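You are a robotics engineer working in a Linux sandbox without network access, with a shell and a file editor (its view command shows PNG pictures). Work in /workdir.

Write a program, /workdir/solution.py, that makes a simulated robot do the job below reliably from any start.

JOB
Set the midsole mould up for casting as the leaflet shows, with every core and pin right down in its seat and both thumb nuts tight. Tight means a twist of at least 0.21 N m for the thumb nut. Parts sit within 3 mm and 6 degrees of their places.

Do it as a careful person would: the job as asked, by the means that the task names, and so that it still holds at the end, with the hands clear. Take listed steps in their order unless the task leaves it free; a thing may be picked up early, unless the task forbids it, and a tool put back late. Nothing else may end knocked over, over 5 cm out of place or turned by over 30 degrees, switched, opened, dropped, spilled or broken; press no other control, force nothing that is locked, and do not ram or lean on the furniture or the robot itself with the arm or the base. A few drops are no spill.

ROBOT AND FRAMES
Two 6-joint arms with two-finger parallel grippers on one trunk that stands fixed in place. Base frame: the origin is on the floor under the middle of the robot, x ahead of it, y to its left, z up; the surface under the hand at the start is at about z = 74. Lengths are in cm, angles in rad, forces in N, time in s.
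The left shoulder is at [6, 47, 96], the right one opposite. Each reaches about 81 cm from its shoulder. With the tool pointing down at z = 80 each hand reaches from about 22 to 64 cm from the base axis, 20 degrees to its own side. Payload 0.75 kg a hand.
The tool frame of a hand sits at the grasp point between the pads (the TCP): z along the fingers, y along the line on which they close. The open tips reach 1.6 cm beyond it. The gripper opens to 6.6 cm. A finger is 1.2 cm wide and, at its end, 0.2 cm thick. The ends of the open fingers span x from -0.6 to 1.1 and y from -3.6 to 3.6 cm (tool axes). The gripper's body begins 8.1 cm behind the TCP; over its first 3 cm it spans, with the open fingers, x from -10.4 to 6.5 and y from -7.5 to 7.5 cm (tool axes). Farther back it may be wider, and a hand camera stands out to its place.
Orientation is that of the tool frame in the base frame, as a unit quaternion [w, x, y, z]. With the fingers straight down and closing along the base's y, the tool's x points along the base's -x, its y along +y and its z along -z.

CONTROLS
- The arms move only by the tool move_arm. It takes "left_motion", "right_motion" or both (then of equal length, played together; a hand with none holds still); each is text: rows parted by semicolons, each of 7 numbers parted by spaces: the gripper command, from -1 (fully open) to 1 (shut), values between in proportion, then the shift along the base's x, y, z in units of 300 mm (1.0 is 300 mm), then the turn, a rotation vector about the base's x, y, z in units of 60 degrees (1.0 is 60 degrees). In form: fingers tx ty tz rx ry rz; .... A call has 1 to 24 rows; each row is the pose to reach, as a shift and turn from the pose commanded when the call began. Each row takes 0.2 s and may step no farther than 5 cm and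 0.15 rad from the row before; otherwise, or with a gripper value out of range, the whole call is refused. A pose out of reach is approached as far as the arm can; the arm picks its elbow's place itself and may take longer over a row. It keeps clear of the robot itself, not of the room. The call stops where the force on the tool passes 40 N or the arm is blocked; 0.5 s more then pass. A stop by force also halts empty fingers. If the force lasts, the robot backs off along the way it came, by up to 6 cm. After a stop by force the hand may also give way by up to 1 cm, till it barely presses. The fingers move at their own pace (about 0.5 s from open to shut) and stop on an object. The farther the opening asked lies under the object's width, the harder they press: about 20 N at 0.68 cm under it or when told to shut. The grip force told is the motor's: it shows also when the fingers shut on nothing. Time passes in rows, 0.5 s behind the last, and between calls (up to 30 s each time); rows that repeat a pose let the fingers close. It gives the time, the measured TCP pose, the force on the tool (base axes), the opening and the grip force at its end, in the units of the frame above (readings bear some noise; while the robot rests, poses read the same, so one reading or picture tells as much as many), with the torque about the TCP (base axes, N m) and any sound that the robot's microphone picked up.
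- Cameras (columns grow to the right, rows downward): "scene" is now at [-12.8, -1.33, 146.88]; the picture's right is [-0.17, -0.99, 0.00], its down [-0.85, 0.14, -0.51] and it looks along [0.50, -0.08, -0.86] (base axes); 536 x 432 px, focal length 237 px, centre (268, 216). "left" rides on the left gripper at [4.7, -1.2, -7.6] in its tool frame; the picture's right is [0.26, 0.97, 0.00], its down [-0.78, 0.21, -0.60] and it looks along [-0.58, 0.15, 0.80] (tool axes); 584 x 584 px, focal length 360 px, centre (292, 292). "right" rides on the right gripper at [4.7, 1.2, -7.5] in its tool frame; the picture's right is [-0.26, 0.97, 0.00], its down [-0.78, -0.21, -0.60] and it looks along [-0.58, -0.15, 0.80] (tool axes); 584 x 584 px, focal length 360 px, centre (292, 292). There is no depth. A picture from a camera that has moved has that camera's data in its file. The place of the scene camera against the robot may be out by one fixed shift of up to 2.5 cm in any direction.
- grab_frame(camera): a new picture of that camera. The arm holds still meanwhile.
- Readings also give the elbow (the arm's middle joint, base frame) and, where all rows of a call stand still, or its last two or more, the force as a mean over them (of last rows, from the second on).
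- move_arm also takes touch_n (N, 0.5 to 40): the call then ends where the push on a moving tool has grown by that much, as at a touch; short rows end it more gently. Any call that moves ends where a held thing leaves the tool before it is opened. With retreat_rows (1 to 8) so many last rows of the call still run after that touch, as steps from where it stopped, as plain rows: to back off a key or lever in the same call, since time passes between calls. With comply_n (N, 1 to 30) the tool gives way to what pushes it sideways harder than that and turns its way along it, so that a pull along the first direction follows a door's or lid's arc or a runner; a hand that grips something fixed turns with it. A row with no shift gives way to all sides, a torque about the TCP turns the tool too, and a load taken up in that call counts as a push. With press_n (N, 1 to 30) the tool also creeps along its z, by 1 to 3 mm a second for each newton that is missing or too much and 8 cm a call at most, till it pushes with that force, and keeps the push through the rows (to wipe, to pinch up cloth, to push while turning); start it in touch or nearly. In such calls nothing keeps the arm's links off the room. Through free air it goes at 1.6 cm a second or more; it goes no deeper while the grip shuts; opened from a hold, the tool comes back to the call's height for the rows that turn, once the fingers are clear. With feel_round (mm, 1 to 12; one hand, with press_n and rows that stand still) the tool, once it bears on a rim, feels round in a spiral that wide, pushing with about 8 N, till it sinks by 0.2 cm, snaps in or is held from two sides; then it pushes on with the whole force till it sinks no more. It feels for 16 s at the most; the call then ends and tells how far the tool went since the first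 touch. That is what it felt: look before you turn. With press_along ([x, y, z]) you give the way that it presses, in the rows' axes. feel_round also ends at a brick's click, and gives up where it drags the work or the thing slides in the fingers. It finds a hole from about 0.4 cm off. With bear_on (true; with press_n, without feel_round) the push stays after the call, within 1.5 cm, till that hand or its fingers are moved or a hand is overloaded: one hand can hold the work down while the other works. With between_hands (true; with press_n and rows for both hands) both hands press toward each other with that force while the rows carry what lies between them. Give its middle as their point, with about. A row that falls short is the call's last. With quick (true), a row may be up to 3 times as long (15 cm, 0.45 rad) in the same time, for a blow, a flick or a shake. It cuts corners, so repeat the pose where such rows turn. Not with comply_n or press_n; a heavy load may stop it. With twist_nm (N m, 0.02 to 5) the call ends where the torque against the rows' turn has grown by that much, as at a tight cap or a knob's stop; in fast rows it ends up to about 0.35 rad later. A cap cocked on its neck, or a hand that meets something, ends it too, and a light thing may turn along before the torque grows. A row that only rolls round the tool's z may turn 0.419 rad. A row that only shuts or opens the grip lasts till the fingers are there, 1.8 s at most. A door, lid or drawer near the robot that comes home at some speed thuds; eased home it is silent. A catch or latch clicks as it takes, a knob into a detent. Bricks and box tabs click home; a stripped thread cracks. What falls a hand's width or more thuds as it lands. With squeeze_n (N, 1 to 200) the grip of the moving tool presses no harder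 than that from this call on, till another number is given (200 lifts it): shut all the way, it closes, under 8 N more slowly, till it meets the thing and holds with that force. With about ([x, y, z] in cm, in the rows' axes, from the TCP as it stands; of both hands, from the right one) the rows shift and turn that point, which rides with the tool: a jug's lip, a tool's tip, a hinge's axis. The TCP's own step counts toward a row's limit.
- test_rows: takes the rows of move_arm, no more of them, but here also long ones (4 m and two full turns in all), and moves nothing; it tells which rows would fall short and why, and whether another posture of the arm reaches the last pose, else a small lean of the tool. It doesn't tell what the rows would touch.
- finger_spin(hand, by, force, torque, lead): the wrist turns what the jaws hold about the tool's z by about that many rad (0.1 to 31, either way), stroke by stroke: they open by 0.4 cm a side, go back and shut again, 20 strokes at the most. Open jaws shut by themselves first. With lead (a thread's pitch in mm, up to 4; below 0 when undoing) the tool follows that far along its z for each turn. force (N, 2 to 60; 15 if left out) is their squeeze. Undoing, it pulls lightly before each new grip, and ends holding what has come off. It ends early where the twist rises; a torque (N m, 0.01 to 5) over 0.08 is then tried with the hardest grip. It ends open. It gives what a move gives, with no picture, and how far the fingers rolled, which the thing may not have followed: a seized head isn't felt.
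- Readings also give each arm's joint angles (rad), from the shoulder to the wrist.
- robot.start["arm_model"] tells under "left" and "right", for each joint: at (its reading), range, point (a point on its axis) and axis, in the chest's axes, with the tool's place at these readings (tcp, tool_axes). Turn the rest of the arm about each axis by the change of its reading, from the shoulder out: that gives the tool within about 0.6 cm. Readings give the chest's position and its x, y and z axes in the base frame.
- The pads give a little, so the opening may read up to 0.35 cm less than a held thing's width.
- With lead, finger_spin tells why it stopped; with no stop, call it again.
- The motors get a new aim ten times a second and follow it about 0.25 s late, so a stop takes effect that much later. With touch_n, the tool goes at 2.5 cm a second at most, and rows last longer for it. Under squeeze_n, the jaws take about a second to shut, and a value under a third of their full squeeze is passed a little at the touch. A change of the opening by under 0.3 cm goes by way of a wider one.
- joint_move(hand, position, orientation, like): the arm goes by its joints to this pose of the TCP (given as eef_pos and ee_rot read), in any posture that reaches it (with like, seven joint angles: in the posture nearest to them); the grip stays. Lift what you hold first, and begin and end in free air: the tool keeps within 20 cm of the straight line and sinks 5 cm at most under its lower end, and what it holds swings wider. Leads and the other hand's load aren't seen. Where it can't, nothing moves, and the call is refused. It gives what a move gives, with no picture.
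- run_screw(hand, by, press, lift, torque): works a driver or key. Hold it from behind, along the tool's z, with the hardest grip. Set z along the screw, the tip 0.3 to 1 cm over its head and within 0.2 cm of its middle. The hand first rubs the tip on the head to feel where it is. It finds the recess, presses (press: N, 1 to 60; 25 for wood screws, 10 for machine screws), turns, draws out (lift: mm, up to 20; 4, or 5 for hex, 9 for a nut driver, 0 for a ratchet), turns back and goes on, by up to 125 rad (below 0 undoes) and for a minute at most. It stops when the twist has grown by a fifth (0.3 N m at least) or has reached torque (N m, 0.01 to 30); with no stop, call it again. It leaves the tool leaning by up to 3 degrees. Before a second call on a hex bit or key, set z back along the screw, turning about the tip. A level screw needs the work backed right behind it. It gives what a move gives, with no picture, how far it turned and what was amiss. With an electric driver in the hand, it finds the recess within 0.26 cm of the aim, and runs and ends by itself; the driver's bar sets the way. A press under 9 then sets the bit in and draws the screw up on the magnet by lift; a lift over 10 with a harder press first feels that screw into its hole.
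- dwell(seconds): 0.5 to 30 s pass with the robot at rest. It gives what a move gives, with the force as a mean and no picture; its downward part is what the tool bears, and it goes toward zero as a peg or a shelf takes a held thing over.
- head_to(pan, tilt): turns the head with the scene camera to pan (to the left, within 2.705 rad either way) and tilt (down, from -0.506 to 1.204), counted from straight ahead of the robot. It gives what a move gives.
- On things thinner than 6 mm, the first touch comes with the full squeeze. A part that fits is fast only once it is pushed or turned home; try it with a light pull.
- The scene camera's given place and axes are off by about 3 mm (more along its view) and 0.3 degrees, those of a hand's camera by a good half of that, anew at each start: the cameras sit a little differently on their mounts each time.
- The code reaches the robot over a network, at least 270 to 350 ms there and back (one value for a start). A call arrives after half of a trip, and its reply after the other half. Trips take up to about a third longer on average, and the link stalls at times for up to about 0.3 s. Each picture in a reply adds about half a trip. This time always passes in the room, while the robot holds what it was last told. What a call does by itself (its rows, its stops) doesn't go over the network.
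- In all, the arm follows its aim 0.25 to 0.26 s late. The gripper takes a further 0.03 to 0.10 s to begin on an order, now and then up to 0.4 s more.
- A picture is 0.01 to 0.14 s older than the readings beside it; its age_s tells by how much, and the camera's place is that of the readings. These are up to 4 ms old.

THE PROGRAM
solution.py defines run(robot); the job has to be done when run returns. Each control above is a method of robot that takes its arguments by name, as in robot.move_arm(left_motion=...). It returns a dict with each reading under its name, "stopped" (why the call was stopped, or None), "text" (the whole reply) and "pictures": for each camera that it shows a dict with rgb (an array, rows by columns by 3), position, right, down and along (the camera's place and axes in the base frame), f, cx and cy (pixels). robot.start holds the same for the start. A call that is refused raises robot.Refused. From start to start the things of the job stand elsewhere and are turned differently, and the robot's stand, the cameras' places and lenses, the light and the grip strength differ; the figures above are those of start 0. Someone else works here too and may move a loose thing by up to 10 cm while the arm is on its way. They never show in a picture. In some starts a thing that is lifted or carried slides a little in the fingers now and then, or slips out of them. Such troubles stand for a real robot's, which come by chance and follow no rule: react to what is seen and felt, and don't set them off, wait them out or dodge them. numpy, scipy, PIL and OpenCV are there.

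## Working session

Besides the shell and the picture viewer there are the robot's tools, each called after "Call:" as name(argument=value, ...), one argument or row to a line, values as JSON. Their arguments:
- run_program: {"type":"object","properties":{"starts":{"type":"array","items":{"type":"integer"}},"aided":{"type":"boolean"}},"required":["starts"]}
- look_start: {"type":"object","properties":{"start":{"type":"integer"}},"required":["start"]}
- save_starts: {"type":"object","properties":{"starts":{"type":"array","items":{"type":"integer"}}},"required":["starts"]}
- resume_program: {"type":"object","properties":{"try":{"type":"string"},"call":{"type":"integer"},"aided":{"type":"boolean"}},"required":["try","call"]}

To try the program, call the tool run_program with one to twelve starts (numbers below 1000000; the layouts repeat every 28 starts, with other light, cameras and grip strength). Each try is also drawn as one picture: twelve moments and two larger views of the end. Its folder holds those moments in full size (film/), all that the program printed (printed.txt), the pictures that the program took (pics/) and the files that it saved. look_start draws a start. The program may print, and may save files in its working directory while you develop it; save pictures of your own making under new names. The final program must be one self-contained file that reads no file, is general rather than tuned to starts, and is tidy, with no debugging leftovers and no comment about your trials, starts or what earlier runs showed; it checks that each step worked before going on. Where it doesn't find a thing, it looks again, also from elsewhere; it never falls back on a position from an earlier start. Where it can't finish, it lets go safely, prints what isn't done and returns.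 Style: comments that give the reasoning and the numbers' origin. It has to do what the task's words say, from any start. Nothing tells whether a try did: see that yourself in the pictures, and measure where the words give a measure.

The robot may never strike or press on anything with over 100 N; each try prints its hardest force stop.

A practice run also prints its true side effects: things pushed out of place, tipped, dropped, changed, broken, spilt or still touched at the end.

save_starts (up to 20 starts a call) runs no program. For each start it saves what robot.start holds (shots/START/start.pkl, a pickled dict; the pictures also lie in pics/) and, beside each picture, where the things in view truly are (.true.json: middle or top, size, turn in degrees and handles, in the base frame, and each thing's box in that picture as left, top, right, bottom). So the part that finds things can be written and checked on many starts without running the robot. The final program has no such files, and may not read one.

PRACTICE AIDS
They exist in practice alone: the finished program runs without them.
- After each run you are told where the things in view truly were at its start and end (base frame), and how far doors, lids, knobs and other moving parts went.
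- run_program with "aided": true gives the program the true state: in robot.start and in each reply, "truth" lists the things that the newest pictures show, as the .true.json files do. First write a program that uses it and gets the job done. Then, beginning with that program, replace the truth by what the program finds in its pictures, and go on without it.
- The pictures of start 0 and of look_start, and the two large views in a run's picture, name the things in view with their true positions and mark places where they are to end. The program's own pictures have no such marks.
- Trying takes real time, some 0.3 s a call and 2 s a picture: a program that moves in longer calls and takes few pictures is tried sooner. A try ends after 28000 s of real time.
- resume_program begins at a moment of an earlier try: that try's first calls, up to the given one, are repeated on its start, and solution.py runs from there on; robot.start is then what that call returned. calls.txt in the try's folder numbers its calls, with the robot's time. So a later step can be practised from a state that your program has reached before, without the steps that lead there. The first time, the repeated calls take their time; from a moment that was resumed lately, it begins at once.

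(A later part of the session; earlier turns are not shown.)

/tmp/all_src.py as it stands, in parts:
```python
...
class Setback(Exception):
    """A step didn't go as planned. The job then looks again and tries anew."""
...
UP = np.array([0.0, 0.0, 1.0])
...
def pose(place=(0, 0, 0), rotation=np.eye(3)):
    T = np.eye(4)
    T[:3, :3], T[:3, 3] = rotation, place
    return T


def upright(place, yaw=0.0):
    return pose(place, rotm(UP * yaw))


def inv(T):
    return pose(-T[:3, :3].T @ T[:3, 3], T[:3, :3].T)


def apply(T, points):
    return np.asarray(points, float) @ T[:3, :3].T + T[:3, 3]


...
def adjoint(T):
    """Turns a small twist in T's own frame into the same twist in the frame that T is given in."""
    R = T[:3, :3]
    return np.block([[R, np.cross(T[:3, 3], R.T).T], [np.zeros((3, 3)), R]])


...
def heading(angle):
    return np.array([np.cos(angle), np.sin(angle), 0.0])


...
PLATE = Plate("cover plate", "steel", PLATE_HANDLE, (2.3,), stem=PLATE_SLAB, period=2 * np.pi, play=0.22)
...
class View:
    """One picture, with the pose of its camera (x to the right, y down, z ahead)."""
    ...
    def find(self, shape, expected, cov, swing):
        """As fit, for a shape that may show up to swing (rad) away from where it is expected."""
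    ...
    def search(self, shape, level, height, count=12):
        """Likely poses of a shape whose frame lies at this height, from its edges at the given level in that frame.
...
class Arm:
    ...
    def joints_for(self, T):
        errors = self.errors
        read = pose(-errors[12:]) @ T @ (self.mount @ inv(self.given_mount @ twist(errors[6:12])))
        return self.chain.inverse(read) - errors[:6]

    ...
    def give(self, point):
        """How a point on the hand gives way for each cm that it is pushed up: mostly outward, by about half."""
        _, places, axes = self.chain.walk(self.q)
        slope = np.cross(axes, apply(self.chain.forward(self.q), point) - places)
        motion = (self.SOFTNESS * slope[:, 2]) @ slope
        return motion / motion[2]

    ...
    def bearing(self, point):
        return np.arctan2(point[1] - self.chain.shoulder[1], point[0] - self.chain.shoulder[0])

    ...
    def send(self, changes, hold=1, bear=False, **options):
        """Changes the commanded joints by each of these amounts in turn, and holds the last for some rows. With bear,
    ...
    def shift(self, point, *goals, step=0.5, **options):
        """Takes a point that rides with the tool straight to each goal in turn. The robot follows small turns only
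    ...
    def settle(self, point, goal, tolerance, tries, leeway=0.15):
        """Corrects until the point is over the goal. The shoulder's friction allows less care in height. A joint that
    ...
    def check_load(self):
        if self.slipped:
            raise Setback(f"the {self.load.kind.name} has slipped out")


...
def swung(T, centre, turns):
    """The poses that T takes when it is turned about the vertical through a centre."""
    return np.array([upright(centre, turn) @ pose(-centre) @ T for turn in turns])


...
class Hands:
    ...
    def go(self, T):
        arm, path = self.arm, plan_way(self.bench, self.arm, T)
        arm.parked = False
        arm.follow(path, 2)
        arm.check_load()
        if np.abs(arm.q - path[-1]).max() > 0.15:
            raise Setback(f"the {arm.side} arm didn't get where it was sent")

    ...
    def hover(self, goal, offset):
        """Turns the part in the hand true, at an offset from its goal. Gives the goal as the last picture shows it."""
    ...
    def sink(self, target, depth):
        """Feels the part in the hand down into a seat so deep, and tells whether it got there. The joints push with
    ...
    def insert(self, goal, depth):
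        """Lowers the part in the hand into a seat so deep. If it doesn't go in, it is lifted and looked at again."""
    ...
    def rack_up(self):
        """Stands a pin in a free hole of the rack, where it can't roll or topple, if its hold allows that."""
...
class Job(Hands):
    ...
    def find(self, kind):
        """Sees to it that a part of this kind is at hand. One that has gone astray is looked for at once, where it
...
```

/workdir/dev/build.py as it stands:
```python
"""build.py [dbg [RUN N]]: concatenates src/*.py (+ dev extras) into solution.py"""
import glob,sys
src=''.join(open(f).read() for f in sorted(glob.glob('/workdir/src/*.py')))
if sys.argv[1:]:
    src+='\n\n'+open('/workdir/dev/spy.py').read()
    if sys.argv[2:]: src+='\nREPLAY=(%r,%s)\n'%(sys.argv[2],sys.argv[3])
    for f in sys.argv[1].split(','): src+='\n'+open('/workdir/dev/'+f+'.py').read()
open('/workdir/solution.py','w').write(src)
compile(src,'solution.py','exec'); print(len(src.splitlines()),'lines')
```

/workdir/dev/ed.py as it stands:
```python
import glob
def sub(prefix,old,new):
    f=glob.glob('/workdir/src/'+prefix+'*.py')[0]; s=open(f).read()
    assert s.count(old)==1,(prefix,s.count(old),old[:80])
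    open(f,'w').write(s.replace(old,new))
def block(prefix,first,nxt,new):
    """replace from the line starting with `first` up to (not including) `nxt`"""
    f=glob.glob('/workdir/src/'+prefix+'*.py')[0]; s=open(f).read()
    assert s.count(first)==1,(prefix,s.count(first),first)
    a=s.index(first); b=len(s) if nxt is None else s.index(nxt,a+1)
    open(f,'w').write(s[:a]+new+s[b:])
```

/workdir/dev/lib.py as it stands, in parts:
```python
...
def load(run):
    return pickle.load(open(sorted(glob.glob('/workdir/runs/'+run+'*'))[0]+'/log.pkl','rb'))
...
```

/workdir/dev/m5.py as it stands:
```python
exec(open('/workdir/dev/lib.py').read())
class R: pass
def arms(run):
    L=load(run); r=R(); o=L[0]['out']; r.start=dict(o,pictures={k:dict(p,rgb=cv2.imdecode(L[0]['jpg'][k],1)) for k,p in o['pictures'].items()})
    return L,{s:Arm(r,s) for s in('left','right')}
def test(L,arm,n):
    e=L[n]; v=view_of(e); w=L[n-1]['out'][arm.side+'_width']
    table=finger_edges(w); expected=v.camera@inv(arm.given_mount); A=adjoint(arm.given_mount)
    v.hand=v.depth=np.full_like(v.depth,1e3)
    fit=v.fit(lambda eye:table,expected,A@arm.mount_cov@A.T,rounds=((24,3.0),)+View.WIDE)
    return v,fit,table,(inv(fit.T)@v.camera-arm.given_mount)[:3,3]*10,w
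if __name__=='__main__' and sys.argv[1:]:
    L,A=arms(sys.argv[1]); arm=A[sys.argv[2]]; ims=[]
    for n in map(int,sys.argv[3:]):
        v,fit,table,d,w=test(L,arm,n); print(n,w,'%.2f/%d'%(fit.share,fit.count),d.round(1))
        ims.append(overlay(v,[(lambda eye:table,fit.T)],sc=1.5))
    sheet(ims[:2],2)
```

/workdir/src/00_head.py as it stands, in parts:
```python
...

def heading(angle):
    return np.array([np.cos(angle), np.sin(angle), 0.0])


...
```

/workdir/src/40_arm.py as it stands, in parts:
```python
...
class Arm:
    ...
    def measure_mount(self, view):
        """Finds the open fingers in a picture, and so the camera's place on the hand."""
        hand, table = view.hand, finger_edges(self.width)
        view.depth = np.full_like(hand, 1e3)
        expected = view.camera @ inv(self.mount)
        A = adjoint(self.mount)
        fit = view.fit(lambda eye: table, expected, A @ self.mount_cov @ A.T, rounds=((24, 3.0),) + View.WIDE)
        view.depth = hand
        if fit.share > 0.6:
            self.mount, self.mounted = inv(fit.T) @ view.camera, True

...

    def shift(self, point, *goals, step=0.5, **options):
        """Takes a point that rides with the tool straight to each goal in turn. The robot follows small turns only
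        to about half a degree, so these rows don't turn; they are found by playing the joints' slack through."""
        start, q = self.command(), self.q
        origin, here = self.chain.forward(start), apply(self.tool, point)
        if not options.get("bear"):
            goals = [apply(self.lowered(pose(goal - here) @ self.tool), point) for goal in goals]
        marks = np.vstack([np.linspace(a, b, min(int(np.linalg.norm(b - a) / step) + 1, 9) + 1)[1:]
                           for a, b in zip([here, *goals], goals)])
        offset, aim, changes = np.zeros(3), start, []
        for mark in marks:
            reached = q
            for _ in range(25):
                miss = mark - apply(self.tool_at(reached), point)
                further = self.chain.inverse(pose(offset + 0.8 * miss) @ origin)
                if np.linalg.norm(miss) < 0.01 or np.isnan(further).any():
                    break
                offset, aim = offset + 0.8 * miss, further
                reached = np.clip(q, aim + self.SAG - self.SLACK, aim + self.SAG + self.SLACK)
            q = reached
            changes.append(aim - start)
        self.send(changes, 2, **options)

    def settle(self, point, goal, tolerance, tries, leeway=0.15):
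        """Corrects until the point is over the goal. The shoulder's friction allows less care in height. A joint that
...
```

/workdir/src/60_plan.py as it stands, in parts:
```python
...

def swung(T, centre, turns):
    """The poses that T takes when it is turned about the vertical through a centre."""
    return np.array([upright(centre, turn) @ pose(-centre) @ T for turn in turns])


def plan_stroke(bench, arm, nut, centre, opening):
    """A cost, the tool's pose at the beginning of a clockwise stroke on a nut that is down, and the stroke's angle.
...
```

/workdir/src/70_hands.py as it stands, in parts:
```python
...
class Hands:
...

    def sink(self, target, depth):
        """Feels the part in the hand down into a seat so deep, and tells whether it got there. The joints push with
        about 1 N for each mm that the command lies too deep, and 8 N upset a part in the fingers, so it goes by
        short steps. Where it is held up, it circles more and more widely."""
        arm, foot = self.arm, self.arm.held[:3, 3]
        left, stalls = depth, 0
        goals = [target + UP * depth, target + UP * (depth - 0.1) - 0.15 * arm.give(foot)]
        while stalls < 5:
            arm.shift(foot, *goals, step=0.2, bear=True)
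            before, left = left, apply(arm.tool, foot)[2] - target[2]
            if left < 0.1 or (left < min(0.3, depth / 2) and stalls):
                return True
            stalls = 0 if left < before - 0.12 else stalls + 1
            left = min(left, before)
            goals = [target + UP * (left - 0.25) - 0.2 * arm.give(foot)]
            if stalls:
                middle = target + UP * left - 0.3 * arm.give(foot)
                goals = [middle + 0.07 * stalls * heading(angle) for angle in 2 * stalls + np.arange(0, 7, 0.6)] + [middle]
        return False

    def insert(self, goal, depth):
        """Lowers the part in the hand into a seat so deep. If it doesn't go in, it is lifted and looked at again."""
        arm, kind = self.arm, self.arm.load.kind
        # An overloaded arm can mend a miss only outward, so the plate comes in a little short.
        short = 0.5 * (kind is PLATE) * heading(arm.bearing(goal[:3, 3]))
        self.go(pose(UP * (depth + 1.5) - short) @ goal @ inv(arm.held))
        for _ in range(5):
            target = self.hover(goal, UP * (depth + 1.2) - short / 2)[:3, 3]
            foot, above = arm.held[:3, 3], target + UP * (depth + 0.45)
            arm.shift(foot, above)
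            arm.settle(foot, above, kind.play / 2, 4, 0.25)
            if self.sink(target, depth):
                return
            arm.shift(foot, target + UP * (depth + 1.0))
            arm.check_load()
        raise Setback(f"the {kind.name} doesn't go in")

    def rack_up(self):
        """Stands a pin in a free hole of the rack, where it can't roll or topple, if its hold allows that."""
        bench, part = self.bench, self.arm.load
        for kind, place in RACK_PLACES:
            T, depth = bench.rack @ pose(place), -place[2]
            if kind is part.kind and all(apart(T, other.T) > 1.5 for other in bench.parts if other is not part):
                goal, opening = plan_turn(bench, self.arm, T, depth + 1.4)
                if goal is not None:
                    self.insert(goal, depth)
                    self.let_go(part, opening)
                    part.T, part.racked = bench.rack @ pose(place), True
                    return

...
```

View /workdir/view/a.png

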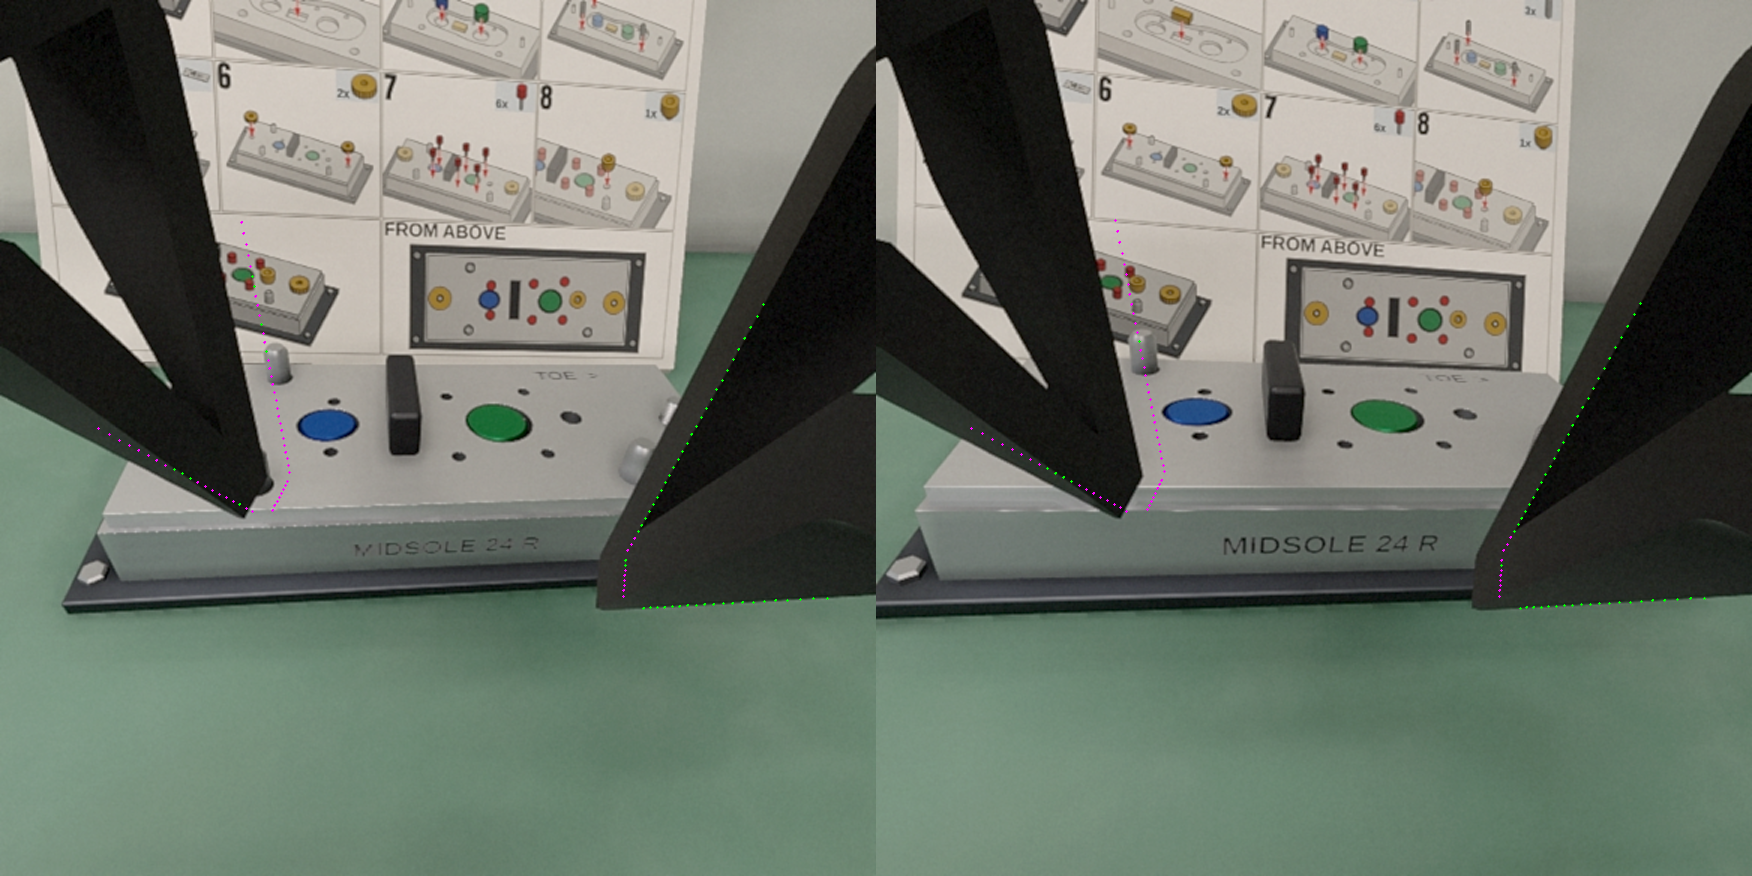

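```bash
cd /workdir; sed -n 135,203p src/30_vision.py; grep -n "^def line" -A16 src/10_solids.py; grep -n "GREY\b" src/10_solids.py src/20_shapes.py | head -5; grep -h "mount " runs/02[789]*/trace.txt runs/030*/trace.txt | grep -v "030_start23" | awk '{print $4}' | sort | uniq -c; for f in runs/02[789]*/trace.txt runs/030*/trace.txt; do n=$(grep -c "mount False" $f); [ $n -gt 0 ] && echo $f $n; done
```

```text
        slope = np.c_[normals, -(normals * points[:, :2]).sum(1) / points[:, 2]] * self.f / points[:, 2:] @ M[:3, :3]
        return np.c_[((found - self.pixels(points)) * normals).sum(1), slope, np.cross(table[:, :3], slope)]

    def fit(self, shape, expected, cov, start=None, rounds=WIDE, others=()):
        """Moves a shape until its edges lie on those of this picture and of any others. shape(eye) gives its edges
        as seen from a place in its own frame; expected and cov say what is known of its pose beforehand."""
        T, prior = expected if start is None else start, np.linalg.inv(cov)
        for reach, sigma in rounds:
            seen = [sighting for view in (self, *others) for sighting in view.sightings(shape, T, reach, sigma)]
            if not seen:
                return Fit(T, cov)
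            weights = np.concatenate([table[:, 12] for _, table, *_ in seen])
            contrast = np.concatenate([contrast for *_, contrast in seen])
            # Grain alone makes contrasts of about 0.008.
            strength, scale = np.clip((contrast - 0.008) / 0.05, 0, 1) * weights, max(0.7, reach / 4)
            for _ in range(5):
                rows = np.vstack([view.misses(T, *points) for view, *points, _ in seen])
                miss, jacobian = rows[:, 0], rows[:, 1:]
                # Neighbouring points err alike, so each counts as if it were twice as noisy as the scale.
                weight = strength / (1 + (miss / scale) ** 2) ** 2 / (2 * scale) ** 2
                info = jacobian.T @ (jacobian * weight[:, None])
                pull = jacobian.T @ (weight * miss) - prior @ untwist(inv(expected) @ T)
                T = T @ twist(np.linalg.solve(info + prior, pull))
        matched = np.abs(miss) < 1.3
        return Fit(T, np.linalg.inv(info + prior), strength @ matched, weights.sum(),
                   (matched * contrast / (contrast + 0.1) - 0.2) @ weights, info)

    def match(self, table, poses, sigma):
        """How well the edges lie on steps of their colour, for each of many poses."""
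        M = inv(self.camera) @ poses
        points = np.einsum("kij,nj->kni", M[:, :3, :3], table[:, :3]) + M[:, None, :3, 3]
        pixels = self.pixels(points)
        along, toward = (self.pixels(points + 0.01 * np.einsum("kij,nj->kni", M[:, :3, :3], table[:, k:k + 3]))
                         - pixels for k in (3, 6))
        normals = unit(np.dstack([-along[..., 1], along[..., 0]]))
        normals *= np.sign((toward * normals).sum(-1))[..., None] * sigma
        strong, weak = self.colours(pixels + normals, sigma), self.colours(pixels - normals, sigma)
        rise = ((strong - weak) * table[:, 9:12]).sum(-1) / ((strong + weak).mean(-1) / 2 + 25)
        rise = np.where(table[:, 13] > 0, np.abs(rise), rise)
        seen = self.inside(pixels) & self.in_sight(pixels, points[..., 2])
        return (rise / (np.abs(rise) + 0.15) * seen) @ table[:, 12] / table[:, 12].sum()

    def best_of(self, shape, poses, sigma, count, unlike, others=()):
        """The few poses that match best and differ from each other by at least so many cm."""
        poses, score = np.array(poses), 0.0
        for view in (self, *others):
            table = shape(apply(inv(poses[len(poses) // 2]), view.camera[:3, 3]))
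            table = table[::max(1, len(table) // 160)]
            score += np.concatenate([view.match(table, poses[k:k + 1000], sigma) for k in range(0, len(poses), 1000)])
        corners = np.einsum("kij,nj->kni", poses[:, :3, :3], table[::8, :3]) + poses[:, None, :3, 3]
        chosen = []
        for _ in range(count):
            best = score.argmax()
            chosen.append(poses[best])
            score = np.where(np.linalg.norm(corners - corners[best], axis=-1).max(1) < unlike, -1, score)
        return chosen

    def best_fit(self, shape, expected, cov, starts, rounds=WIDE):
        return max((self.fit(shape, expected, cov, start, rounds) for start in starts), key=lambda fit: fit.score)

    def find(self, shape, expected, cov, swing):
        """As fit, for a shape that may show up to swing (rad) away from where it is expected."""
        steps = np.arange(-swing, swing + 1e-6, 0.014)
        turns = [(a, b, c) for a in steps for b in steps for c in np.arange(-0.08, 0.09, 0.04)]
        poses = np.tile(np.eye(4), (len(turns), 1, 1))
        poses[:, :3, :3] = Rotation.from_rotvec(turns).as_matrix()
        poses = self.camera @ poses @ inv(self.camera) @ expected
        return self.best_fit(shape, expected, cov, [expected] + self.best_of(shape, poses, 3.5, 6, 1.0))

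106:def line(start, end, toward, count, **style):
107-    start, end = np.array(start, float), np.array(end, float)
108-    share = (np.arange(count)[:, None] + 0.5) / count
109-    return edges(start + share * (end - start), unit(end - start), toward, **style)
110-
111-
112-def frame(x, y, z, step, outward=1, **style):
113-    """The edges of a level rectangle."""
114-    nx, ny = (max(2, round((side[1] - side[0]) / step)) for side in (x, y))
115-    return np.vstack([line((x[0], y[k], z), (x[1], y[k], z), (0, sign * outward, 0), nx, **style)
116-                      for k, sign in ((0, -1), (1, 1))] +
117-                     [line((x[k], y[0], z), (x[k], y[1], z), (sign * outward, 0, 0), ny, **style)
118-                      for k, sign in ((0, -1), (1, 1))])
119-
120-
121-def facing(table, eye, least):
122-    """The edges whose stronger side lies toward the eye (least above 0) or away from it (below 0)."""
src/10_solids.py:78:GREY = np.array([0.6, 0.1, 0.3])
src/10_solids.py:83:MIXES = {"steel": GREY, "red": RED, "brass": YELLOW, "blue": BLUE, "green": GREEN}
src/10_solids.py:90:def edges(points, along, toward, colour=GREY, weight=1.0, either=False):
    120 False
     92 True
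runs/030_start23/trace.txt 120
```

```bash
cd /workdir; cat > dev/m6.py <<'E'
import sys; _a=sys.argv[1:]; sys.argv=sys.argv[:1]
exec(open('/workdir/dev/m5.py').read())
import re,time
for run in _a:
    L,A=arms(run); ns=[int(l.split()[0]) for l in open('/workdir/runs/%s/trace.txt'%run) if ' mount ' in l][:4]
    for n in ns:
        side=next(iter(L[n]['jpg'])); arm=A[side]
        v,fit,table,d,w=test(L,arm,n); expected=v.camera@inv(arm.given_mount); Ad=adjoint(arm.given_mount); t=time.process_time()
        f2=v.find(lambda eye:table,expected,Ad@arm.mount_cov@Ad.T,0.1)
        d2=(inv(f2.T)@v.camera-arm.given_mount)[:3,3]*10
        print(run,n,side,'%.2f'%fit.share,d.round(1),'| %.2f'%f2.share,d2.round(1),'%.1fs'%(time.process_time()-t),'DIFF' if np.abs(d-d2).max()>0.3 else '',flush=True)
E
ls -d runs/029* runs/030* | cut -d/ -f2 | OMP_NUM_THREADS=1 timeout 560 xargs -P2 -n4 python3 dev/m6.py 2>&1 | sort
```

```text
029_start122 283 left 1.00 [-0.5 -1.4 -3.1] | 1.00 [-0.5 -1.4 -3.1] 0.2s 
029_start122 6 right 0.98 [-0.3 -2.7  2.2] | 0.98 [-0.3 -2.7  2.2] 0.2s 
029_start31 268 left 0.96 [-1.6 -0.3  2.6] | 0.96 [-1.6 -0.3  2.6] 0.2s 
029_start31 6 right 0.97 [ 1.5  0.7 -1.8] | 0.97 [ 1.5  0.7 -1.8] 0.2s 
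029_start32 203 left 0.89 [ 1.6  1.2 -0.4] | 0.89 [ 1.6  1.2 -0.4] 0.2s 
029_start32 6 right 0.98 [ 0.1 -1.5 -1. ] | 0.98 [ 0.1 -1.5 -1. ] 0.1s 
029_start33 340 left 1.00 [-0.7  1.9  1.3] | 1.00 [-0.7  1.9  1.3] 0.2s 
029_start33 6 right 0.99 [-1.1  0.5 -0.2] | 0.99 [-1.1  0.5 -0.2] 0.2s 
029_start37 256 left 0.97 [ 0.4 -0.  -3.4] | 0.97 [ 0.4 -0.  -3.4] 0.2s 
029_start37 6 right 0.95 [-3.8 -1.5  1.7] | 0.95 [-3.8 -1.5  1.7] 0.2s 
029_start39 258 left 0.96 [-0.7  1.9 -0.2] | 0.96 [-0.7  1.9 -0.2] 0.2s 
029_start39 6 right 0.99 [-0.8  1.3  0.5] | 0.99 [-0.8  1.3  0.5] 0.2s 
029_start41 260 left 0.97 [-0.1  0.9  0.5] | 0.96 [-0.1  0.9  0.5] 0.2s 
029_start41 6 right 1.00 [ 1.1  0.7 -3.1] | 1.00 [ 1.1  0.7 -3.1] 0.2s 
029_start42 325 left 1.00 [ 1.6 -0.3 -1.8] | 1.00 [ 1.6 -0.3 -1.8] 0.2s 
029_start42 6 right 0.99 [-0.3  0.2  2.5] | 0.99 [-0.3  0.2  2.5] 0.2s 
029_start43 233 left 0.93 [ 0.  -0.4 -1.9] | 0.93 [ 0.1 -0.4 -1.9] 0.2s 
029_start43 6 right 0.97 [ 1.4 -0.3 -1.1] | 0.97 [ 1.4 -0.4 -1.1] 0.2s 
029_start44 202 left 0.93 [ 2.1 -1.3 -0.7] | 0.93 [ 2.1 -1.2 -0.7] 0.2s 
029_start44 6 right 0.97 [ 1.1  0.3 -0.7] | 0.97 [ 1.1  0.3 -0.7] 0.2s 
029_start47 280 left 0.97 [ 1.1 -0.2 -2.2] | 0.96 [ 1.1 -0.2 -2.2] 0.2s 
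029_start47 6 right 0.99 [ 1.4  0.8 -2.2] | 0.99 [ 1.4  0.8 -2.2] 0.2s 
029_start49 257 left 1.00 [-2.4  0.9  2.1] | 1.00 [-2.4  0.9  2.1] 0.2s 
029_start49 6 right 0.97 [-0.6 -1.1 -0.1] | 0.97 [-0.6 -1.1 -0.1] 0.1s 
030_start17 214 left 0.97 [-0.1  1.7  2.7] | 0.97 [-0.1  1.7  2.7] 0.2s 
030_start17 6 right 0.97 [-0.7 -1.6  2.2] | 0.97 [-0.7 -1.6  2.2] 0.2s 
030_start18 226 left 1.00 [ 0.9 -0.3  4.5] | 1.00 [ 0.9 -0.3  4.5] 0.2s 
030_start18 6 right 0.98 [ 0.9  0.5 -0.3] | 0.98 [ 0.9  0.5 -0.3] 0.2s 
030_start22 197 left 0.91 [ 0.6  1.3 -4. ] | 0.91 [ 0.6  1.3 -4. ] 0.1s 
030_start22 6 right 0.97 [-2.   0.6 -1.2] | 0.97 [-2.   0.6 -1.2] 0.2s 
030_start23 236 left 0.43 [-1.6 -0.1  0.1] | 0.99 [-0.7 -3.7 -0.6] 0.1s DIFF
030_start23 238 left 0.49 [0.1 0.5 0.6] | 0.97 [-0.8 -3.7 -0.6] 0.1s DIFF
030_start23 240 left 0.45 [-1.7 -0.1  0.3] | 0.86 [-0.7 -3.7 -0.6] 0.1s DIFF
030_start23 6 right 0.99 [-0.2 -0.1  2.1] | 0.99 [-0.2 -0.1  2.1] 0.1s 
030_start25 201 left 0.97 [-2.3 -0.5 -1.3] | 0.97 [-2.3 -0.5 -1.3] 0.2s 
030_start25 6 right 0.98 [-0.6 -1.4 -0.8] | 0.98 [-0.6 -1.4 -0.8] 0.2s 
030_start29 6 right 0.99 [-1.3 -4.4  2.4] | 0.99 [-1.3 -4.4  2.4] 0.1s 
030_start35 226 left 0.99 [ 1.7 -1.5  1.3] | 0.99 [ 1.7 -1.5  1.3] 0.1s 
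030_start35 6 right 0.98 [-1.7  1.   0.3] | 0.98 [-1.7  1.   0.3] 0.1s 
030_start36 236 left 1.00 [-2.3  1.6  1. ] | 1.00 [-2.3  1.6  1. ] 0.1s 
030_start36 6 right 0.99 [-0.2 -0.2 -3. ] | 0.99 [-0.2 -0.2 -3. ] 0.1s 
030_start48 245 left 0.98 [ 2.6 -1.2 -1.1] | 0.98 [ 2.6 -1.2 -1.1] 0.1s 
030_start48 6 right 1.00 [ 1.3 -0.2  0.4] | 1.00 [ 1.3 -0.2  0.4] 0.1s 
030_start55 220 left 0.94 [-1.  -2.6  1.8] | 0.94 [-1.  -2.6  1.8] 0.1s 
030_start55 6 right 0.99 [ 1.8 -0.1 -2.9] | 0.99 [ 1.8 -0.1 -2.9] 0.1s 
030_start67 214 left 0.69 [ 1.   0.2 -1.5] | 0.69 [ 1.   0.2 -1.5] 0.1s 
030_start67 6 right 1.00 [-1.1  0.6  1.3] | 1.00 [-1.1  0.6  1.3] 0.1s 
030_start77 220 left 1.00 [-1.6  3.  -0.6] | 1.00 [-1.6  3.  -0.6] 0.1s 
030_start77 6 right 0.95 [-1.2  1.   2.4] | 0.96 [-1.2  1.   2.4] 0.2s 
```

```bash
cd /workdir; cat > /tmp/e.py <<'E'
import sys; sys.path.insert(0,'/workdir/dev')
from ed import *
sub('40','''        """Finds the open fingers in a picture, and so the camera's place on the hand."""''','''        """Finds the open fingers in a picture, and so the camera's place on the hand. They are so near that 4 mm
        shift them by 20 px."""''')
sub('40','''        fit = view.fit(lambda eye: table, expected, A @ self.mount_cov @ A.T, rounds=((24, 3.0),) + View.WIDE)
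''','''        fit = view.find(lambda eye: table, expected, A @ self.mount_cov @ A.T, 0.12)
''')
sub('40','if fit.share > 0.6:\n            self.mount,','if fit.share > 0.65:\n            self.mount,')
E
python3 /tmp/e.py; sed -n 1,70p src/20_shapes.py; for f in runs/029*/trace.txt runs/030*/trace.txt; do awk '/TAKE cover/{p=1} p&&/insert at/{q=1} q{print} q&&/inserted|SETBACK/{exit}' $f | python3 -c "
import sys,re
o=[]
for l in sys.stdin:
    t=re.search(r'TRUE \[(.*?)\] y(-?\d+) t(\d+)',l)
    if ' load ' in l: o.append('L%s(%s)'%(re.search(r'yaw (\S+)',l).group(1),t.group(2)))
    elif 'mouth' in l: o.append('r'+l.split()[-1])
    elif t: o.append(('p' if 'push' in l else 'c')+t.group(1).split()[-1]+'/'+t.group(2)[-2:]+'/'+t.group(3))
print('$f'[5:17],' '.join(o))"; done
```

```text
# ---------------------------------------------------------------- the things of the job
# Sizes were measured on the things themselves, in pictures from several sides.

BENCH = 74.0                # height of the bench top

# The mould's frame lies in the middle of its top face, with x toward the toe. So does the plate's, once it is on.
MOULD_HEIGHT = 3.8
FLOOR = -0.8                # of the cavity
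PLATE_THICKNESS = 0.8
GUIDE_HOLES = [(-7.8, 3.9), (8.2, -3.9), (-7.8, -3.9)]
PIN_HOLES = [(-5.0, 1.79), (0.6, 2.16), (4.7, 2.53), (-5.0, -1.94), (0.6, -2.41), (4.7, -2.33)]
STUDS = [(-11.6, 0.0), (11.6, 0.0)]
HEEL_SEAT, BALL_SEAT, ARCH_SEAT, SPRUE_HOLE = (-5.2, 0.0), (2.9, 0.0), (-1.4, -0.2), (6.6, 0.3)
CAVITY = CubicSpline(np.arange(22), [
    (-7.99, -0.01), (-7.51, 1.47), (-6.44, 2.3), (-5.21, 2.3), (-3.01, 2.05), (-1.01, 2.1), (0.46, 2.5), (2.3, 2.95),
    (4.49, 2.95), (6.31, 2.7), (7.68, 1.95), (7.98, 0.3), (7.56, -1.23), (6.54, -2.4), (4.99, -2.9), (3.0, -3.13),
    (1.0, -3.04), (-1.5, -2.73), (-4.0, -2.56), (-5.81, -2.47), (-7.35, -1.72), (-7.99, -0.01)], bc_type="periodic")
CAVITY_OUTLINE = CAVITY(np.arange(0, 21, 0.25)).astype(np.float32)

MOULD_BLOCK = box((-13.5, 13.5), (-5.5, 5.5), (-3.0, 0.0))
MOULD_BASE = box((-15.5, 15.5), (-6.5, 6.5), (-MOULD_HEIGHT, -3.0))
# The block again, as a floor and four walls, for what it hides.
MOULD_PIECES = ([box((-13.5, 13.5), (-5.5, 5.5), (-3.0, FLOOR))] +
                [box(x, (-5.5, 5.5), (FLOOR, 0.0)) for x in ((-13.5, -7.9), (7.9, 13.5))] +
                [Solid([(x, y, z) for x, inner in ((-8, heel), (8, toe)) for y in (inner, outer) for z in (FLOOR, 0.0)])
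                 for heel, toe, outer in ((2.0, 3.0, 5.5), (-2.3, -3.3, -5.5))])
STUD_SOLIDS = [lathe([(0.42, 0.0), (0.42, 2.0)], sides=10).at(pose((x, y, 0))) for x, y in STUDS]
PLATE_SLAB = box((-13.2, 13.2), (-5.2, 5.2), (0.0, PLATE_THICKNESS))
PLATE_HANDLE = box((-2.5, -1.1), (-2.4, 2.4), (PLATE_THICKNESS, 3.2))


def cavity_rim():
    """The rim on the side of -y; the other side looks much like the floor behind it."""
    marks = np.arange(10.5, 22.0, 0.25)
    along = unit(CAVITY(marks, 1))
    zero = np.zeros(len(marks))
    return edges(np.c_[CAVITY(marks), zero], np.c_[along, zero], np.c_[-along[:, 1], along[:, 0], zero], weight=0.3)


MOULD_TOP = np.vstack([frame((-13.5, 13.5), (-5.5, 5.5), 0, 0.45, -1), cavity_rim()] +
                      [ring(x, y, 0, 0.62, count=24) for x, y in GUIDE_HOLES])
MOULD_FLOOR = np.vstack([ring(x, y, FLOOR, 0.285, count=12) for x, y in PIN_HOLES] +
                        [ring(*HEEL_SEAT, FLOOR, 1.34, 1.14, 28), ring(*BALL_SEAT, FLOOR, 1.545, 1.44, 28),
                         frame((-2.75, -0.05), (-0.95, 0.55), FLOOR, 0.35)])
MOULD_FOOT = frame((-13.5, 13.5), (-5.5, 5.5), -3.0, 0.9, -1, weight=0.4)
PLATE_TOP = edges_at(pose(UP * PLATE_THICKNESS), np.vstack(
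    [frame((-13.2, 13.2), (-5.2, 5.2), 0, 0.45, -1), ring(*SPRUE_HOLE, 0, 0.53),
     ring(*HEEL_SEAT, 0, 1.44, 1.24, 28), ring(*BALL_SEAT, 0, 1.635, 1.535, 28)] +
    [ring(x, y, 0, 0.635, count=24) for x, y in GUIDE_HOLES] + [ring(x, y, 0, 0.31, count=12) for x, y in PIN_HOLES] +
    [ring(x, y, 0, 0.47) for x, y in STUDS]))
HANDLE_FOOT = frame((-2.4, -1.2), (-2.4, 2.4), PLATE_THICKNESS, 0.5, weight=0.5)
HANDLE_TOP = frame((-2.4, -1.2), (-2.4, 2.4), 3.2, 0.5, weight=0.5)

# The leaflet is an A3 board that leans back on a prop. Its frame lies in the middle of its lower edge, with y behind.
LEAFLET_WEDGE = Solid([(x, y, z) for x in (-21, 21) for y, z in ((0, 0), (13.5, 27.5), (19.3, 0))])
LEAFLET_EDGES = np.vstack([line((-21, 0, 0), (21, 0, 0), UP, 40),
                           line((-21, 13.5, 27.5), (21, 13.5, 27.5), -UP, 20, weight=0.5)] +
                          [line((x, 0, 0), (x, 13.5, 27.5), (-x, 0, 0), 20) for x in (-21, 21)])


def mould_edges(eye):
    floor = MOULD_FLOOR[:, :3]
    passing = floor + (eye - floor) * (FLOOR / (FLOOR - eye[2]))
    clear = [cv2.pointPolygonTest(CAVITY_OUTLINE, (float(x), float(y)), True) > 0.12 for x, y, _ in passing]
    return unhidden(np.vstack([MOULD_TOP, MOULD_FLOOR[clear], facing(MOULD_FOOT, eye, -2.0)]), eye, STUD_SOLIDS)


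# ---------------------------------------------------------------- the gripper, in its tool frame
029_start122 L-90.0(-90) r138 p81.9/90/1 c80.8/90/1 p80.6/90/2 p80.0/90/2 p79.5/89/0 p79.4/90/0 c79.4/90/0 c79.4/90/0 c79.4/90/0 c79.4/90/0 L-89.5(-90) L-89.5(-90) L-89.9(-90) r137 p81.6/89/1 p81.3/89/1 p81.0/90/2 p80.5/90/2 p80.0/90/2 p79.8/90/2 p79.6/90/1 p79.5/90/0
029_start31/ L-90.4(-90) r143 p82.1/91/0 c81.9/91/1 p81.9/91/1 c81.8/91/1 c81.3/90/1 p81.0/90/0 p80.8/90/0 p80.8/90/0 c80.5/90/0 p80.4/90/1 c80.0/90/1 p79.9/90/2 c79.8/90/3 c79.7/90/3
029_start32/ L-90.2(-90) r139 p81.9/90/0 c81.7/90/1 p81.3/90/1 p81.3/90/1 c81.2/90/0 c81.1/90/0 c81.0/90/0 p80.7/90/0 p80.6/90/0 p80.5/90/0 c80.3/90/0 p80.1/90/1 p79.6/90/1 p79.5/90/1
029_start33/ L-89.8(-90) r148 p81.9/90/1 c81.6/90/1 p81.5/90/1 p81.4/90/1 c81.1/90/1 p80.8/90/1 p80.4/90/1 p80.0/90/1 p79.8/90/1 p79.4/90/0
029_start37/ L-90.3(-90) r140 p82.0/90/1 c81.6/90/1 p81.0/90/1 p80.6/90/1 p80.1/90/1 p79.5/90/0
029_start39/ L-90.7(-90) r151 p81.9/90/0 c81.8/90/0 p81.5/90/0 p81.4/90/0 c80.9/90/0 p80.7/90/0 p80.6/90/0 p80.4/90/0 p79.9/90/0 p79.5/89/0
029_start41/ L-90.3(-90) r139 p82.0/90/1 c81.5/90/1 p81.3/90/1 p80.6/90/1 p80.3/90/1 p79.6/90/1 p79.5/90/1 p79.5/90/1 c79.4/90/0
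029_start42/ L-90.1(-90) r147 p81.8/90/1 p81.2/90/1 p80.6/90/1 p80.3/91/0 p80.1/90/0 p79.7/90/0 p79.4/90/0
029_start43/ L-89.2(-90) r141 p82.2/90/0 c81.8/90/0 p81.4/90/0 p80.8/91/1 p80.5/91/1 p80.2/91/1 p80.0/91/1 p79.7/91/1 p79.4/90/0
029_start44/ L-90.1(-90) r140 p81.8/90/1 p81.3/90/1 p81.0/91/2 p80.6/91/4 p80.5/91/5 p80.5/91/5 c80.5/91/5 c80.5/91/5 c80.5/91/5 c80.1/90/2 p79.8/91/2 p79.5/90/1
029_start47/ L-90.4(-90) r150 p81.9/90/1 p81.5/90/1 p81.0/90/1 p80.6/90/2 p80.1/90/2 p79.8/89/2 p79.6/89/1 p79.5/89/1
029_start49/ L-90.0(-90) r141 p81.5/90/1 p81.1/90/1 p80.8/90/1 p80.5/90/1 p80.2/90/1 p79.7/90/1 p79.4/90/0
030_start17/ L-90.6(-90) r137 p81.7/90/0 p81.4/90/0 p81.0/90/1 p80.6/90/1 p80.2/90/1 p79.8/90/1 p79.5/90/1
030_start18/ L-89.7(-90) r138 p81.9/90/1 c81.6/90/1 p81.3/90/1 p80.9/90/1 p80.7/90/1 p80.3/90/1 p79.7/90/1 p79.4/90/0
030_start22/ L-89.6(-90) L-89.7(-90) r142 p81.8/90/1 p81.3/90/1 p81.0/90/1 p80.6/90/1 p80.3/90/1 p80.0/90/1 p79.7/90/1 p79.6/90/1 p79.5/90/0
030_start23/ L-90.1(-90) r141 p81.7/90/1 p81.1/90/1 p80.8/90/1 p80.6/90/1 p80.4/90/1 p80.1/90/1 p79.9/90/1 p79.4/90/0
030_start25/ L-90.7(-91) r133 p81.9/91/1 c81.6/91/1 p81.3/91/0 p80.8/90/0 p80.2/90/0 p79.6/90/1 p79.4/90/0
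030_start29/ L-89.4(-90) r139 p82.0/91/1 c81.8/91/1 p81.5/91/1 p81.5/91/1 c81.5/92/1 c81.4/92/1 c81.5/92/1 c81.5/92/1 L-91.1(-92) L-91.9(-90) L-90.5(-90)
030_start35/ L-89.4(-90) L-89.6(-90) r141 p81.7/90/0 p81.2/90/1 p80.7/90/1 p80.2/90/1 p79.8/90/1 p79.4/90/1
030_start36/ L-90.3(-90) r152 p81.9/90/0 p81.3/90/1 p80.7/90/1 p80.2/90/2 p79.9/90/2 p79.4/89/0
030_start48/ L-89.8(-90) r131 p81.9/90/1 p81.8/90/1 c81.8/90/0 c81.6/91/1 p81.2/91/1 p81.1/91/2 p81.0/91/3 c81.0/91/3 c81.2/91/2 c81.1/91/2 c81.1/91/2 L-91.2(-92) L-90.0(-91) r130 p82.3/90/1 c82.0/90/2 c82.0/91/2 c82.2/91/2 c81.8/91/1 p81.6/91/2 p81.5/91/2 p81.3/91/2 p81.3/91/3 c81.1/91/2 p81.0/91/3 p80.8/91/4 p80.8/91/4 c80.8/91/5 c80.5/90/5 p80.3/90/4 p80.1/90/4 p79.9/89/3 p79.7/89/1 p79.6/89/1
030_start55/ L-90.1(-90) r140 p81.9/90/1 p81.5/90/1 p81.0/90/1 p80.6/90/0 p80.4/90/0 p80.1/90/0 p79.9/91/0 p79.5/91/0
030_start67/ L-90.4(-90) r152 p81.8/91/1 p81.5/91/1 p81.5/90/1 c81.0/90/1 p80.5/90/1 p80.5/90/1 c79.9/90/1 p79.8/90/2 p79.7/90/1 c79.6/90/1
030_start77/ L-89.7(-89) r141 p81.9/89/1 p81.4/89/1 p80.8/90/2 p80.2/90/2 p79.8/90/2 p79.6/90/1 p79.4/90/0
```

```bash
cd /workdir; cat > /tmp/e.py <<'E'
import sys; sys.path.insert(0,'/workdir/dev')
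from ed import *
sw='''def swung(T, centre, turns):
    """The poses that T takes when it is turned about the vertical through a centre."""
    return np.array([upright(centre, turn) @ pose(-centre) @ T for turn in turns])


'''
sub('60',sw,'')
sub('00','def heading(angle):',sw+'def heading(angle):')
sub('40','''    def shift(self, point, *goals, step=0.5, **options):
        """Takes a point that rides with the tool straight to each goal in turn. The robot follows small turns only
        to about half a degree, so these rows don't turn; they are found by playing the joints' slack through."""
''','''    def shift(self, point, *goals, step=0.5, wobble=0.0, **options):
        """Takes a point that rides with the tool straight to each goal in turn. The robot follows small turns only
        to about half a degree, so these rows don't turn; they are found by playing the joints' slack through.
        With wobble, the tool also swings to and fro by that angle about the point's vertical."""
''')
sub('40','''            changes.append(aim - start)
        self.send(changes, 2, **options)
''','''            changes.append(aim - start)
        swing = np.nan_to_num(self.joints_for(swung(self.tool, here, [wobble])) - self.q) if wobble else np.zeros(6)
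        self.send(changes + np.sin(np.linspace(0, 5 * np.pi, len(changes)))[:, None] * swing, 2, **options)
''')
block('70','    def sink(self','    def rack_up(self','''    def sink(self, target, depth):
        """Feels the part in the hand down into a seat so deep, and tells whether it got there. The joints push with
        about 1 N for each mm that the command lies too deep, and 8 N upset a part in the fingers, so it goes by
        short steps. Where it is held up, it circles more and more widely.

        The guide pins let the plate turn by a degree or two, which is enough for it to land on a stud, so it is
        also wobbled. It can't be lifted for another try, and is felt for the longer."""
        arm, foot, plate = self.arm, self.arm.held[:3, 3], self.arm.load.kind is PLATE
        left, stalls, size = depth, 0, 0
        goals = [target + UP * depth, target + UP * (depth - 0.1) - 0.15 * arm.give(foot)]
        while stalls < (17 if plate else 5):
            arm.shift(foot, *goals, step=0.2, wobble=0.015 * size * plate, bear=True)
            before, left = left, apply(arm.tool, foot)[2] - target[2]
            if left < 0.1 or (left < min(0.3, depth / 2) and stalls):
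                return True
            stalls = 0 if left < before - 0.12 else stalls + 1
            left, size = min(left, before), stalls and (stalls - 1) % 4 + 1
            goals = [target + UP * (left - 0.25) - 0.2 * arm.give(foot)]
            if stalls:
                middle = target + UP * left - 0.3 * arm.give(foot)
                goals = [middle + 0.07 * size * heading(angle) for angle in 2 * stalls + np.arange(0, 7, 0.6)] + [middle]
        return False

    def insert(self, goal, depth):
        """Lowers the part in the hand into a seat so deep. If it doesn't go in, it is lifted and looked at again."""
        arm, kind = self.arm, self.arm.load.kind
        # An overloaded arm can mend a miss only outward, so the plate comes in a little short.
        short = 0.5 * (kind is PLATE) * heading(arm.bearing(goal[:3, 3]))
        self.go(pose(UP * (depth + 1.5) - short) @ goal @ inv(arm.held))
        for _ in range(5):
            target = self.hover(goal, UP * (depth + 1.2) - short / 2)[:3, 3]
            foot, above = arm.held[:3, 3], target + UP * (depth + 0.45)
            arm.shift(foot, above)
            arm.settle(foot, above, kind.play / 2, 4, 0.25)
            if self.sink(target, depth):
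                return
            if arm.overloaded:
                break
            arm.shift(foot, target + UP * (depth + 1.0))
            arm.check_load()
        raise Setback(f"the {kind.name} doesn't go in")

''')
E
python3 /tmp/e.py; python3 dev/build.py dbg 030_start29 202; cat dev/t2.py | head -20; cat dev/rp.py
```

```text
2594 lines
from lib import *
class R: pass
log=pickle.load(open('../runs/009_start0/log.pkl','rb')); r=R(); r.start=dict(log[0]['out'])
r.start['pictures']={k:dict(p,rgb=cv2.imdecode(log[0]['jpg'][k],1)) for k,p in r.start['pictures'].items()}
a=Arm(r,'right'); C=a.chain.forward(a.q); qc=a.q
for i,e in enumerate(log[1:],1):
    if e['name']=='grab_frame': continue
    if e['name']=='move_arm':
        if 'right_motion' not in e['kw']: continue
        row=np.array(e['kw']['right_motion'].split(';')[-1].split(),float)
        C=pose(C[:3,3]+row[1:4]*30,rotm(row[4:]*np.pi/3)@C[:3,:3])
    q0=a.q; a.note(e['out']); qc0=qc; qc=a.chain.inverse(C)
    f=lambda x:' '.join('%6.1f'%v for v in np.clip(x*1000,-999,999))
    if 10<i<58: print('%3d %s'%(i,e['name'][0]),'dcmd',f(qc-qc0),'| dq',f(a.q-q0),'| lag',f(qc-a.q))
print(log[20]['out']['text'])
"""rp.py RUN [N]: offline replay"""
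import sys,os; os.chdir('/tmp'); exec(compile(open('/workdir/solution.py').read(),'/workdir/solution.py','exec'))
_S['echo']=len(sys.argv)>3
try: _job(Spy(None,(sys.argv[1],int(sys.argv[2]) if sys.argv[2:] else None)))
except EndOfLog: print('end of log')
except AssertionError as e: print('diverged',e)
```

Call:
resume_program(
  try="030_start29",
  call=202,
  aided=true,
)

```text
start 29: the program ran to its end; ended at 451 s after 0 calls; force stops 0; side effects: md cover is still touched; picture: runs/031_start29/film.png
truly, at the start (base frame, cm): core pin middle [51.2, -32.2, 76.0], turned -90.0 degrees; core pin middle [46.8, -36.0, 76.0], turned -90.0 degrees; core pin middle [51.2, -36.0, 76.0], turned -90.0 degrees; sprue bush middle [30.2, -37.0, 75.1], turned 133.0 degrees; guide pin middle [51.2, -39.8, 77.0], turned -90.0 degrees; guide pin middle [46.8, -43.6, 77.0], turned -90.0 degrees; guide pin middle [51.2, -43.6, 77.0], turned -90.0 degrees; heel core middle [30.6, -18.5, 75.1], turned 8.0 degrees; ball core middle [39.2, -26.3, 75.1], turned -87.0 degrees; arch core middle [35.6, -35.2, 74.6], turned -161.0 degrees; cover plate middle [33.2, 5.2, 75.6], turned -88.0 degrees; thumb nut middle [37.5, 27.8, 74.7], turned -121.0 degrees; leaflet middle [70.0, -9.6, 87.3], turned -79.0 degrees
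truly, at the end (base frame, cm): sprue bush middle [30.2, -37.0, 75.1], turned 133.0 degrees; guide pin middle [52.5, 0.8, 78.2], turned -128.0 degrees; heel core middle [48.6, -1.8, 77.5], turned -90.0 degrees; ball core middle [48.5, -10.0, 77.5], turned -91.0 degrees; cover plate middle [48.6, -7.0, 81.5], turned -91.0 degrees; thumb nut middle [37.5, 27.8, 74.7], turned -121.0 degrees; thumb nut middle [50.8, 23.2, 74.7], turned -115.0 degrees; leaflet middle [70.0, -9.6, 87.3], turned -79.0 degrees; right outsole middle [52.5, 66.5, 75.5], turned -93.0 degrees
the right arm didn't get where it was sent
calls 148 cpu 23 setbacks 1
Traceback (most recent call last):
  File "solution.py", line 2443, in work
    self.fill(seat)
    ~~~~~~~~~^^^^^^
  File "solution.py", line 2314, in fill
    self.bring(seat)
    ~~~~~~~~~~^^^^^^
  File "solution.py", line 2306, in bring
    self.insert(goal, seat.depth)
    ~~~~~~~~~~~^^^^^^^^^^^^^^^^^^
  File "solution.py", line 2535, in new
    try: out = old(self, *a, **k)
               ~~~^^^^^^^^^^^^^^^
  File "solution.py", line 2080, in insert
    self.go(pose(UP * (depth + 1.5) - short) @ goal @ inv(arm.held))
    ~~~~~~~^^^^^^^^^^^^^^^^^^^^^^^^^^^^^^^^^^^^^^^^^^^^^^^^^^^^^^^^^
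  File "solution.py", line 1828, in go
    raise Setback(f"the {arm.side} arm didn't get where it was sent")
<run_path>.Setback: the right arm didn't get where it was sent

During handling of the above exception, another exception occurred:

Traceback (most recent call last):
  File "solution.py", line 2514, in run
    try: job(spy)
         ~~~^^^^^
  File "solution.py", line 2584, in _job
    try: _run(robot)
         ~~~~^^^^^^^
  File "solution.py", line 2456, in run
    job.work()
    ~~~~~~~~^^
  File "solution.py", line 2450, in work
    self.recover()
    ~~~~~~~~~~~~^^
  File "solution.py", line 2535, in new
    try: out = old(self, *a, **k)
               ~~~^^^^^^^^^^^^^^^
  File "solution.py", line 2422, in recover
    step()
    ~~~~^^
  File "solution.py", line 2111, in lift
    self.arm.shift(TIP, apply(self.arm.tool, TIP) + 2.5 * UP)
    ~~~~~~~~~~~~~~^^^^^^^^^^^^^^^^^^^^^^^^^^^^^^^^^^^^^^^^^^^
  File "solution.py", line 2535, in new
    try: out = old(self, *a, **k)
               ~~~^^^^^^^^^^^^^^^
  File "solution.py", line 1098, in shift
    self.send(changes + np.sin(np.linspace(0, 5 * np.pi, len(changes)))[:, None] * swing, 2, **options)
    ~~~~~~~~~^^^^^^^^^^^^^^^^^^^^^^^^^^^^^^^^^^^^^^^^^^^^^^^^^^^^^^^^^^^^^^^^^^^^^^^^^^^^^^^^^^^^^^^^^^
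  File "solution.py", line 2535, in new
    try: out = old(self, *a, **k)
               ~~~^^^^^^^^^^^^^^^
  File "solution.py", line 1049, in send
    self.reading = self.robot.move_arm(**{self.side + "_motion": text}, **options)
                   ~~~~~~~~~~~~~~~~~~~^^^^^^^^^^^^^^^^^^^^^^^^^^^^^^^^^^^^^^^^^^^^
  File "solution.py", line 2498, in call
    assert s.old[s.n]['name'] == name, (s.n, s.old[s.n]['name'], name)
           ^^^^^^^^^^^^^^^^^^^^^^^^^^
AssertionError: (148, 'grab_frame', 'move_arm')
```

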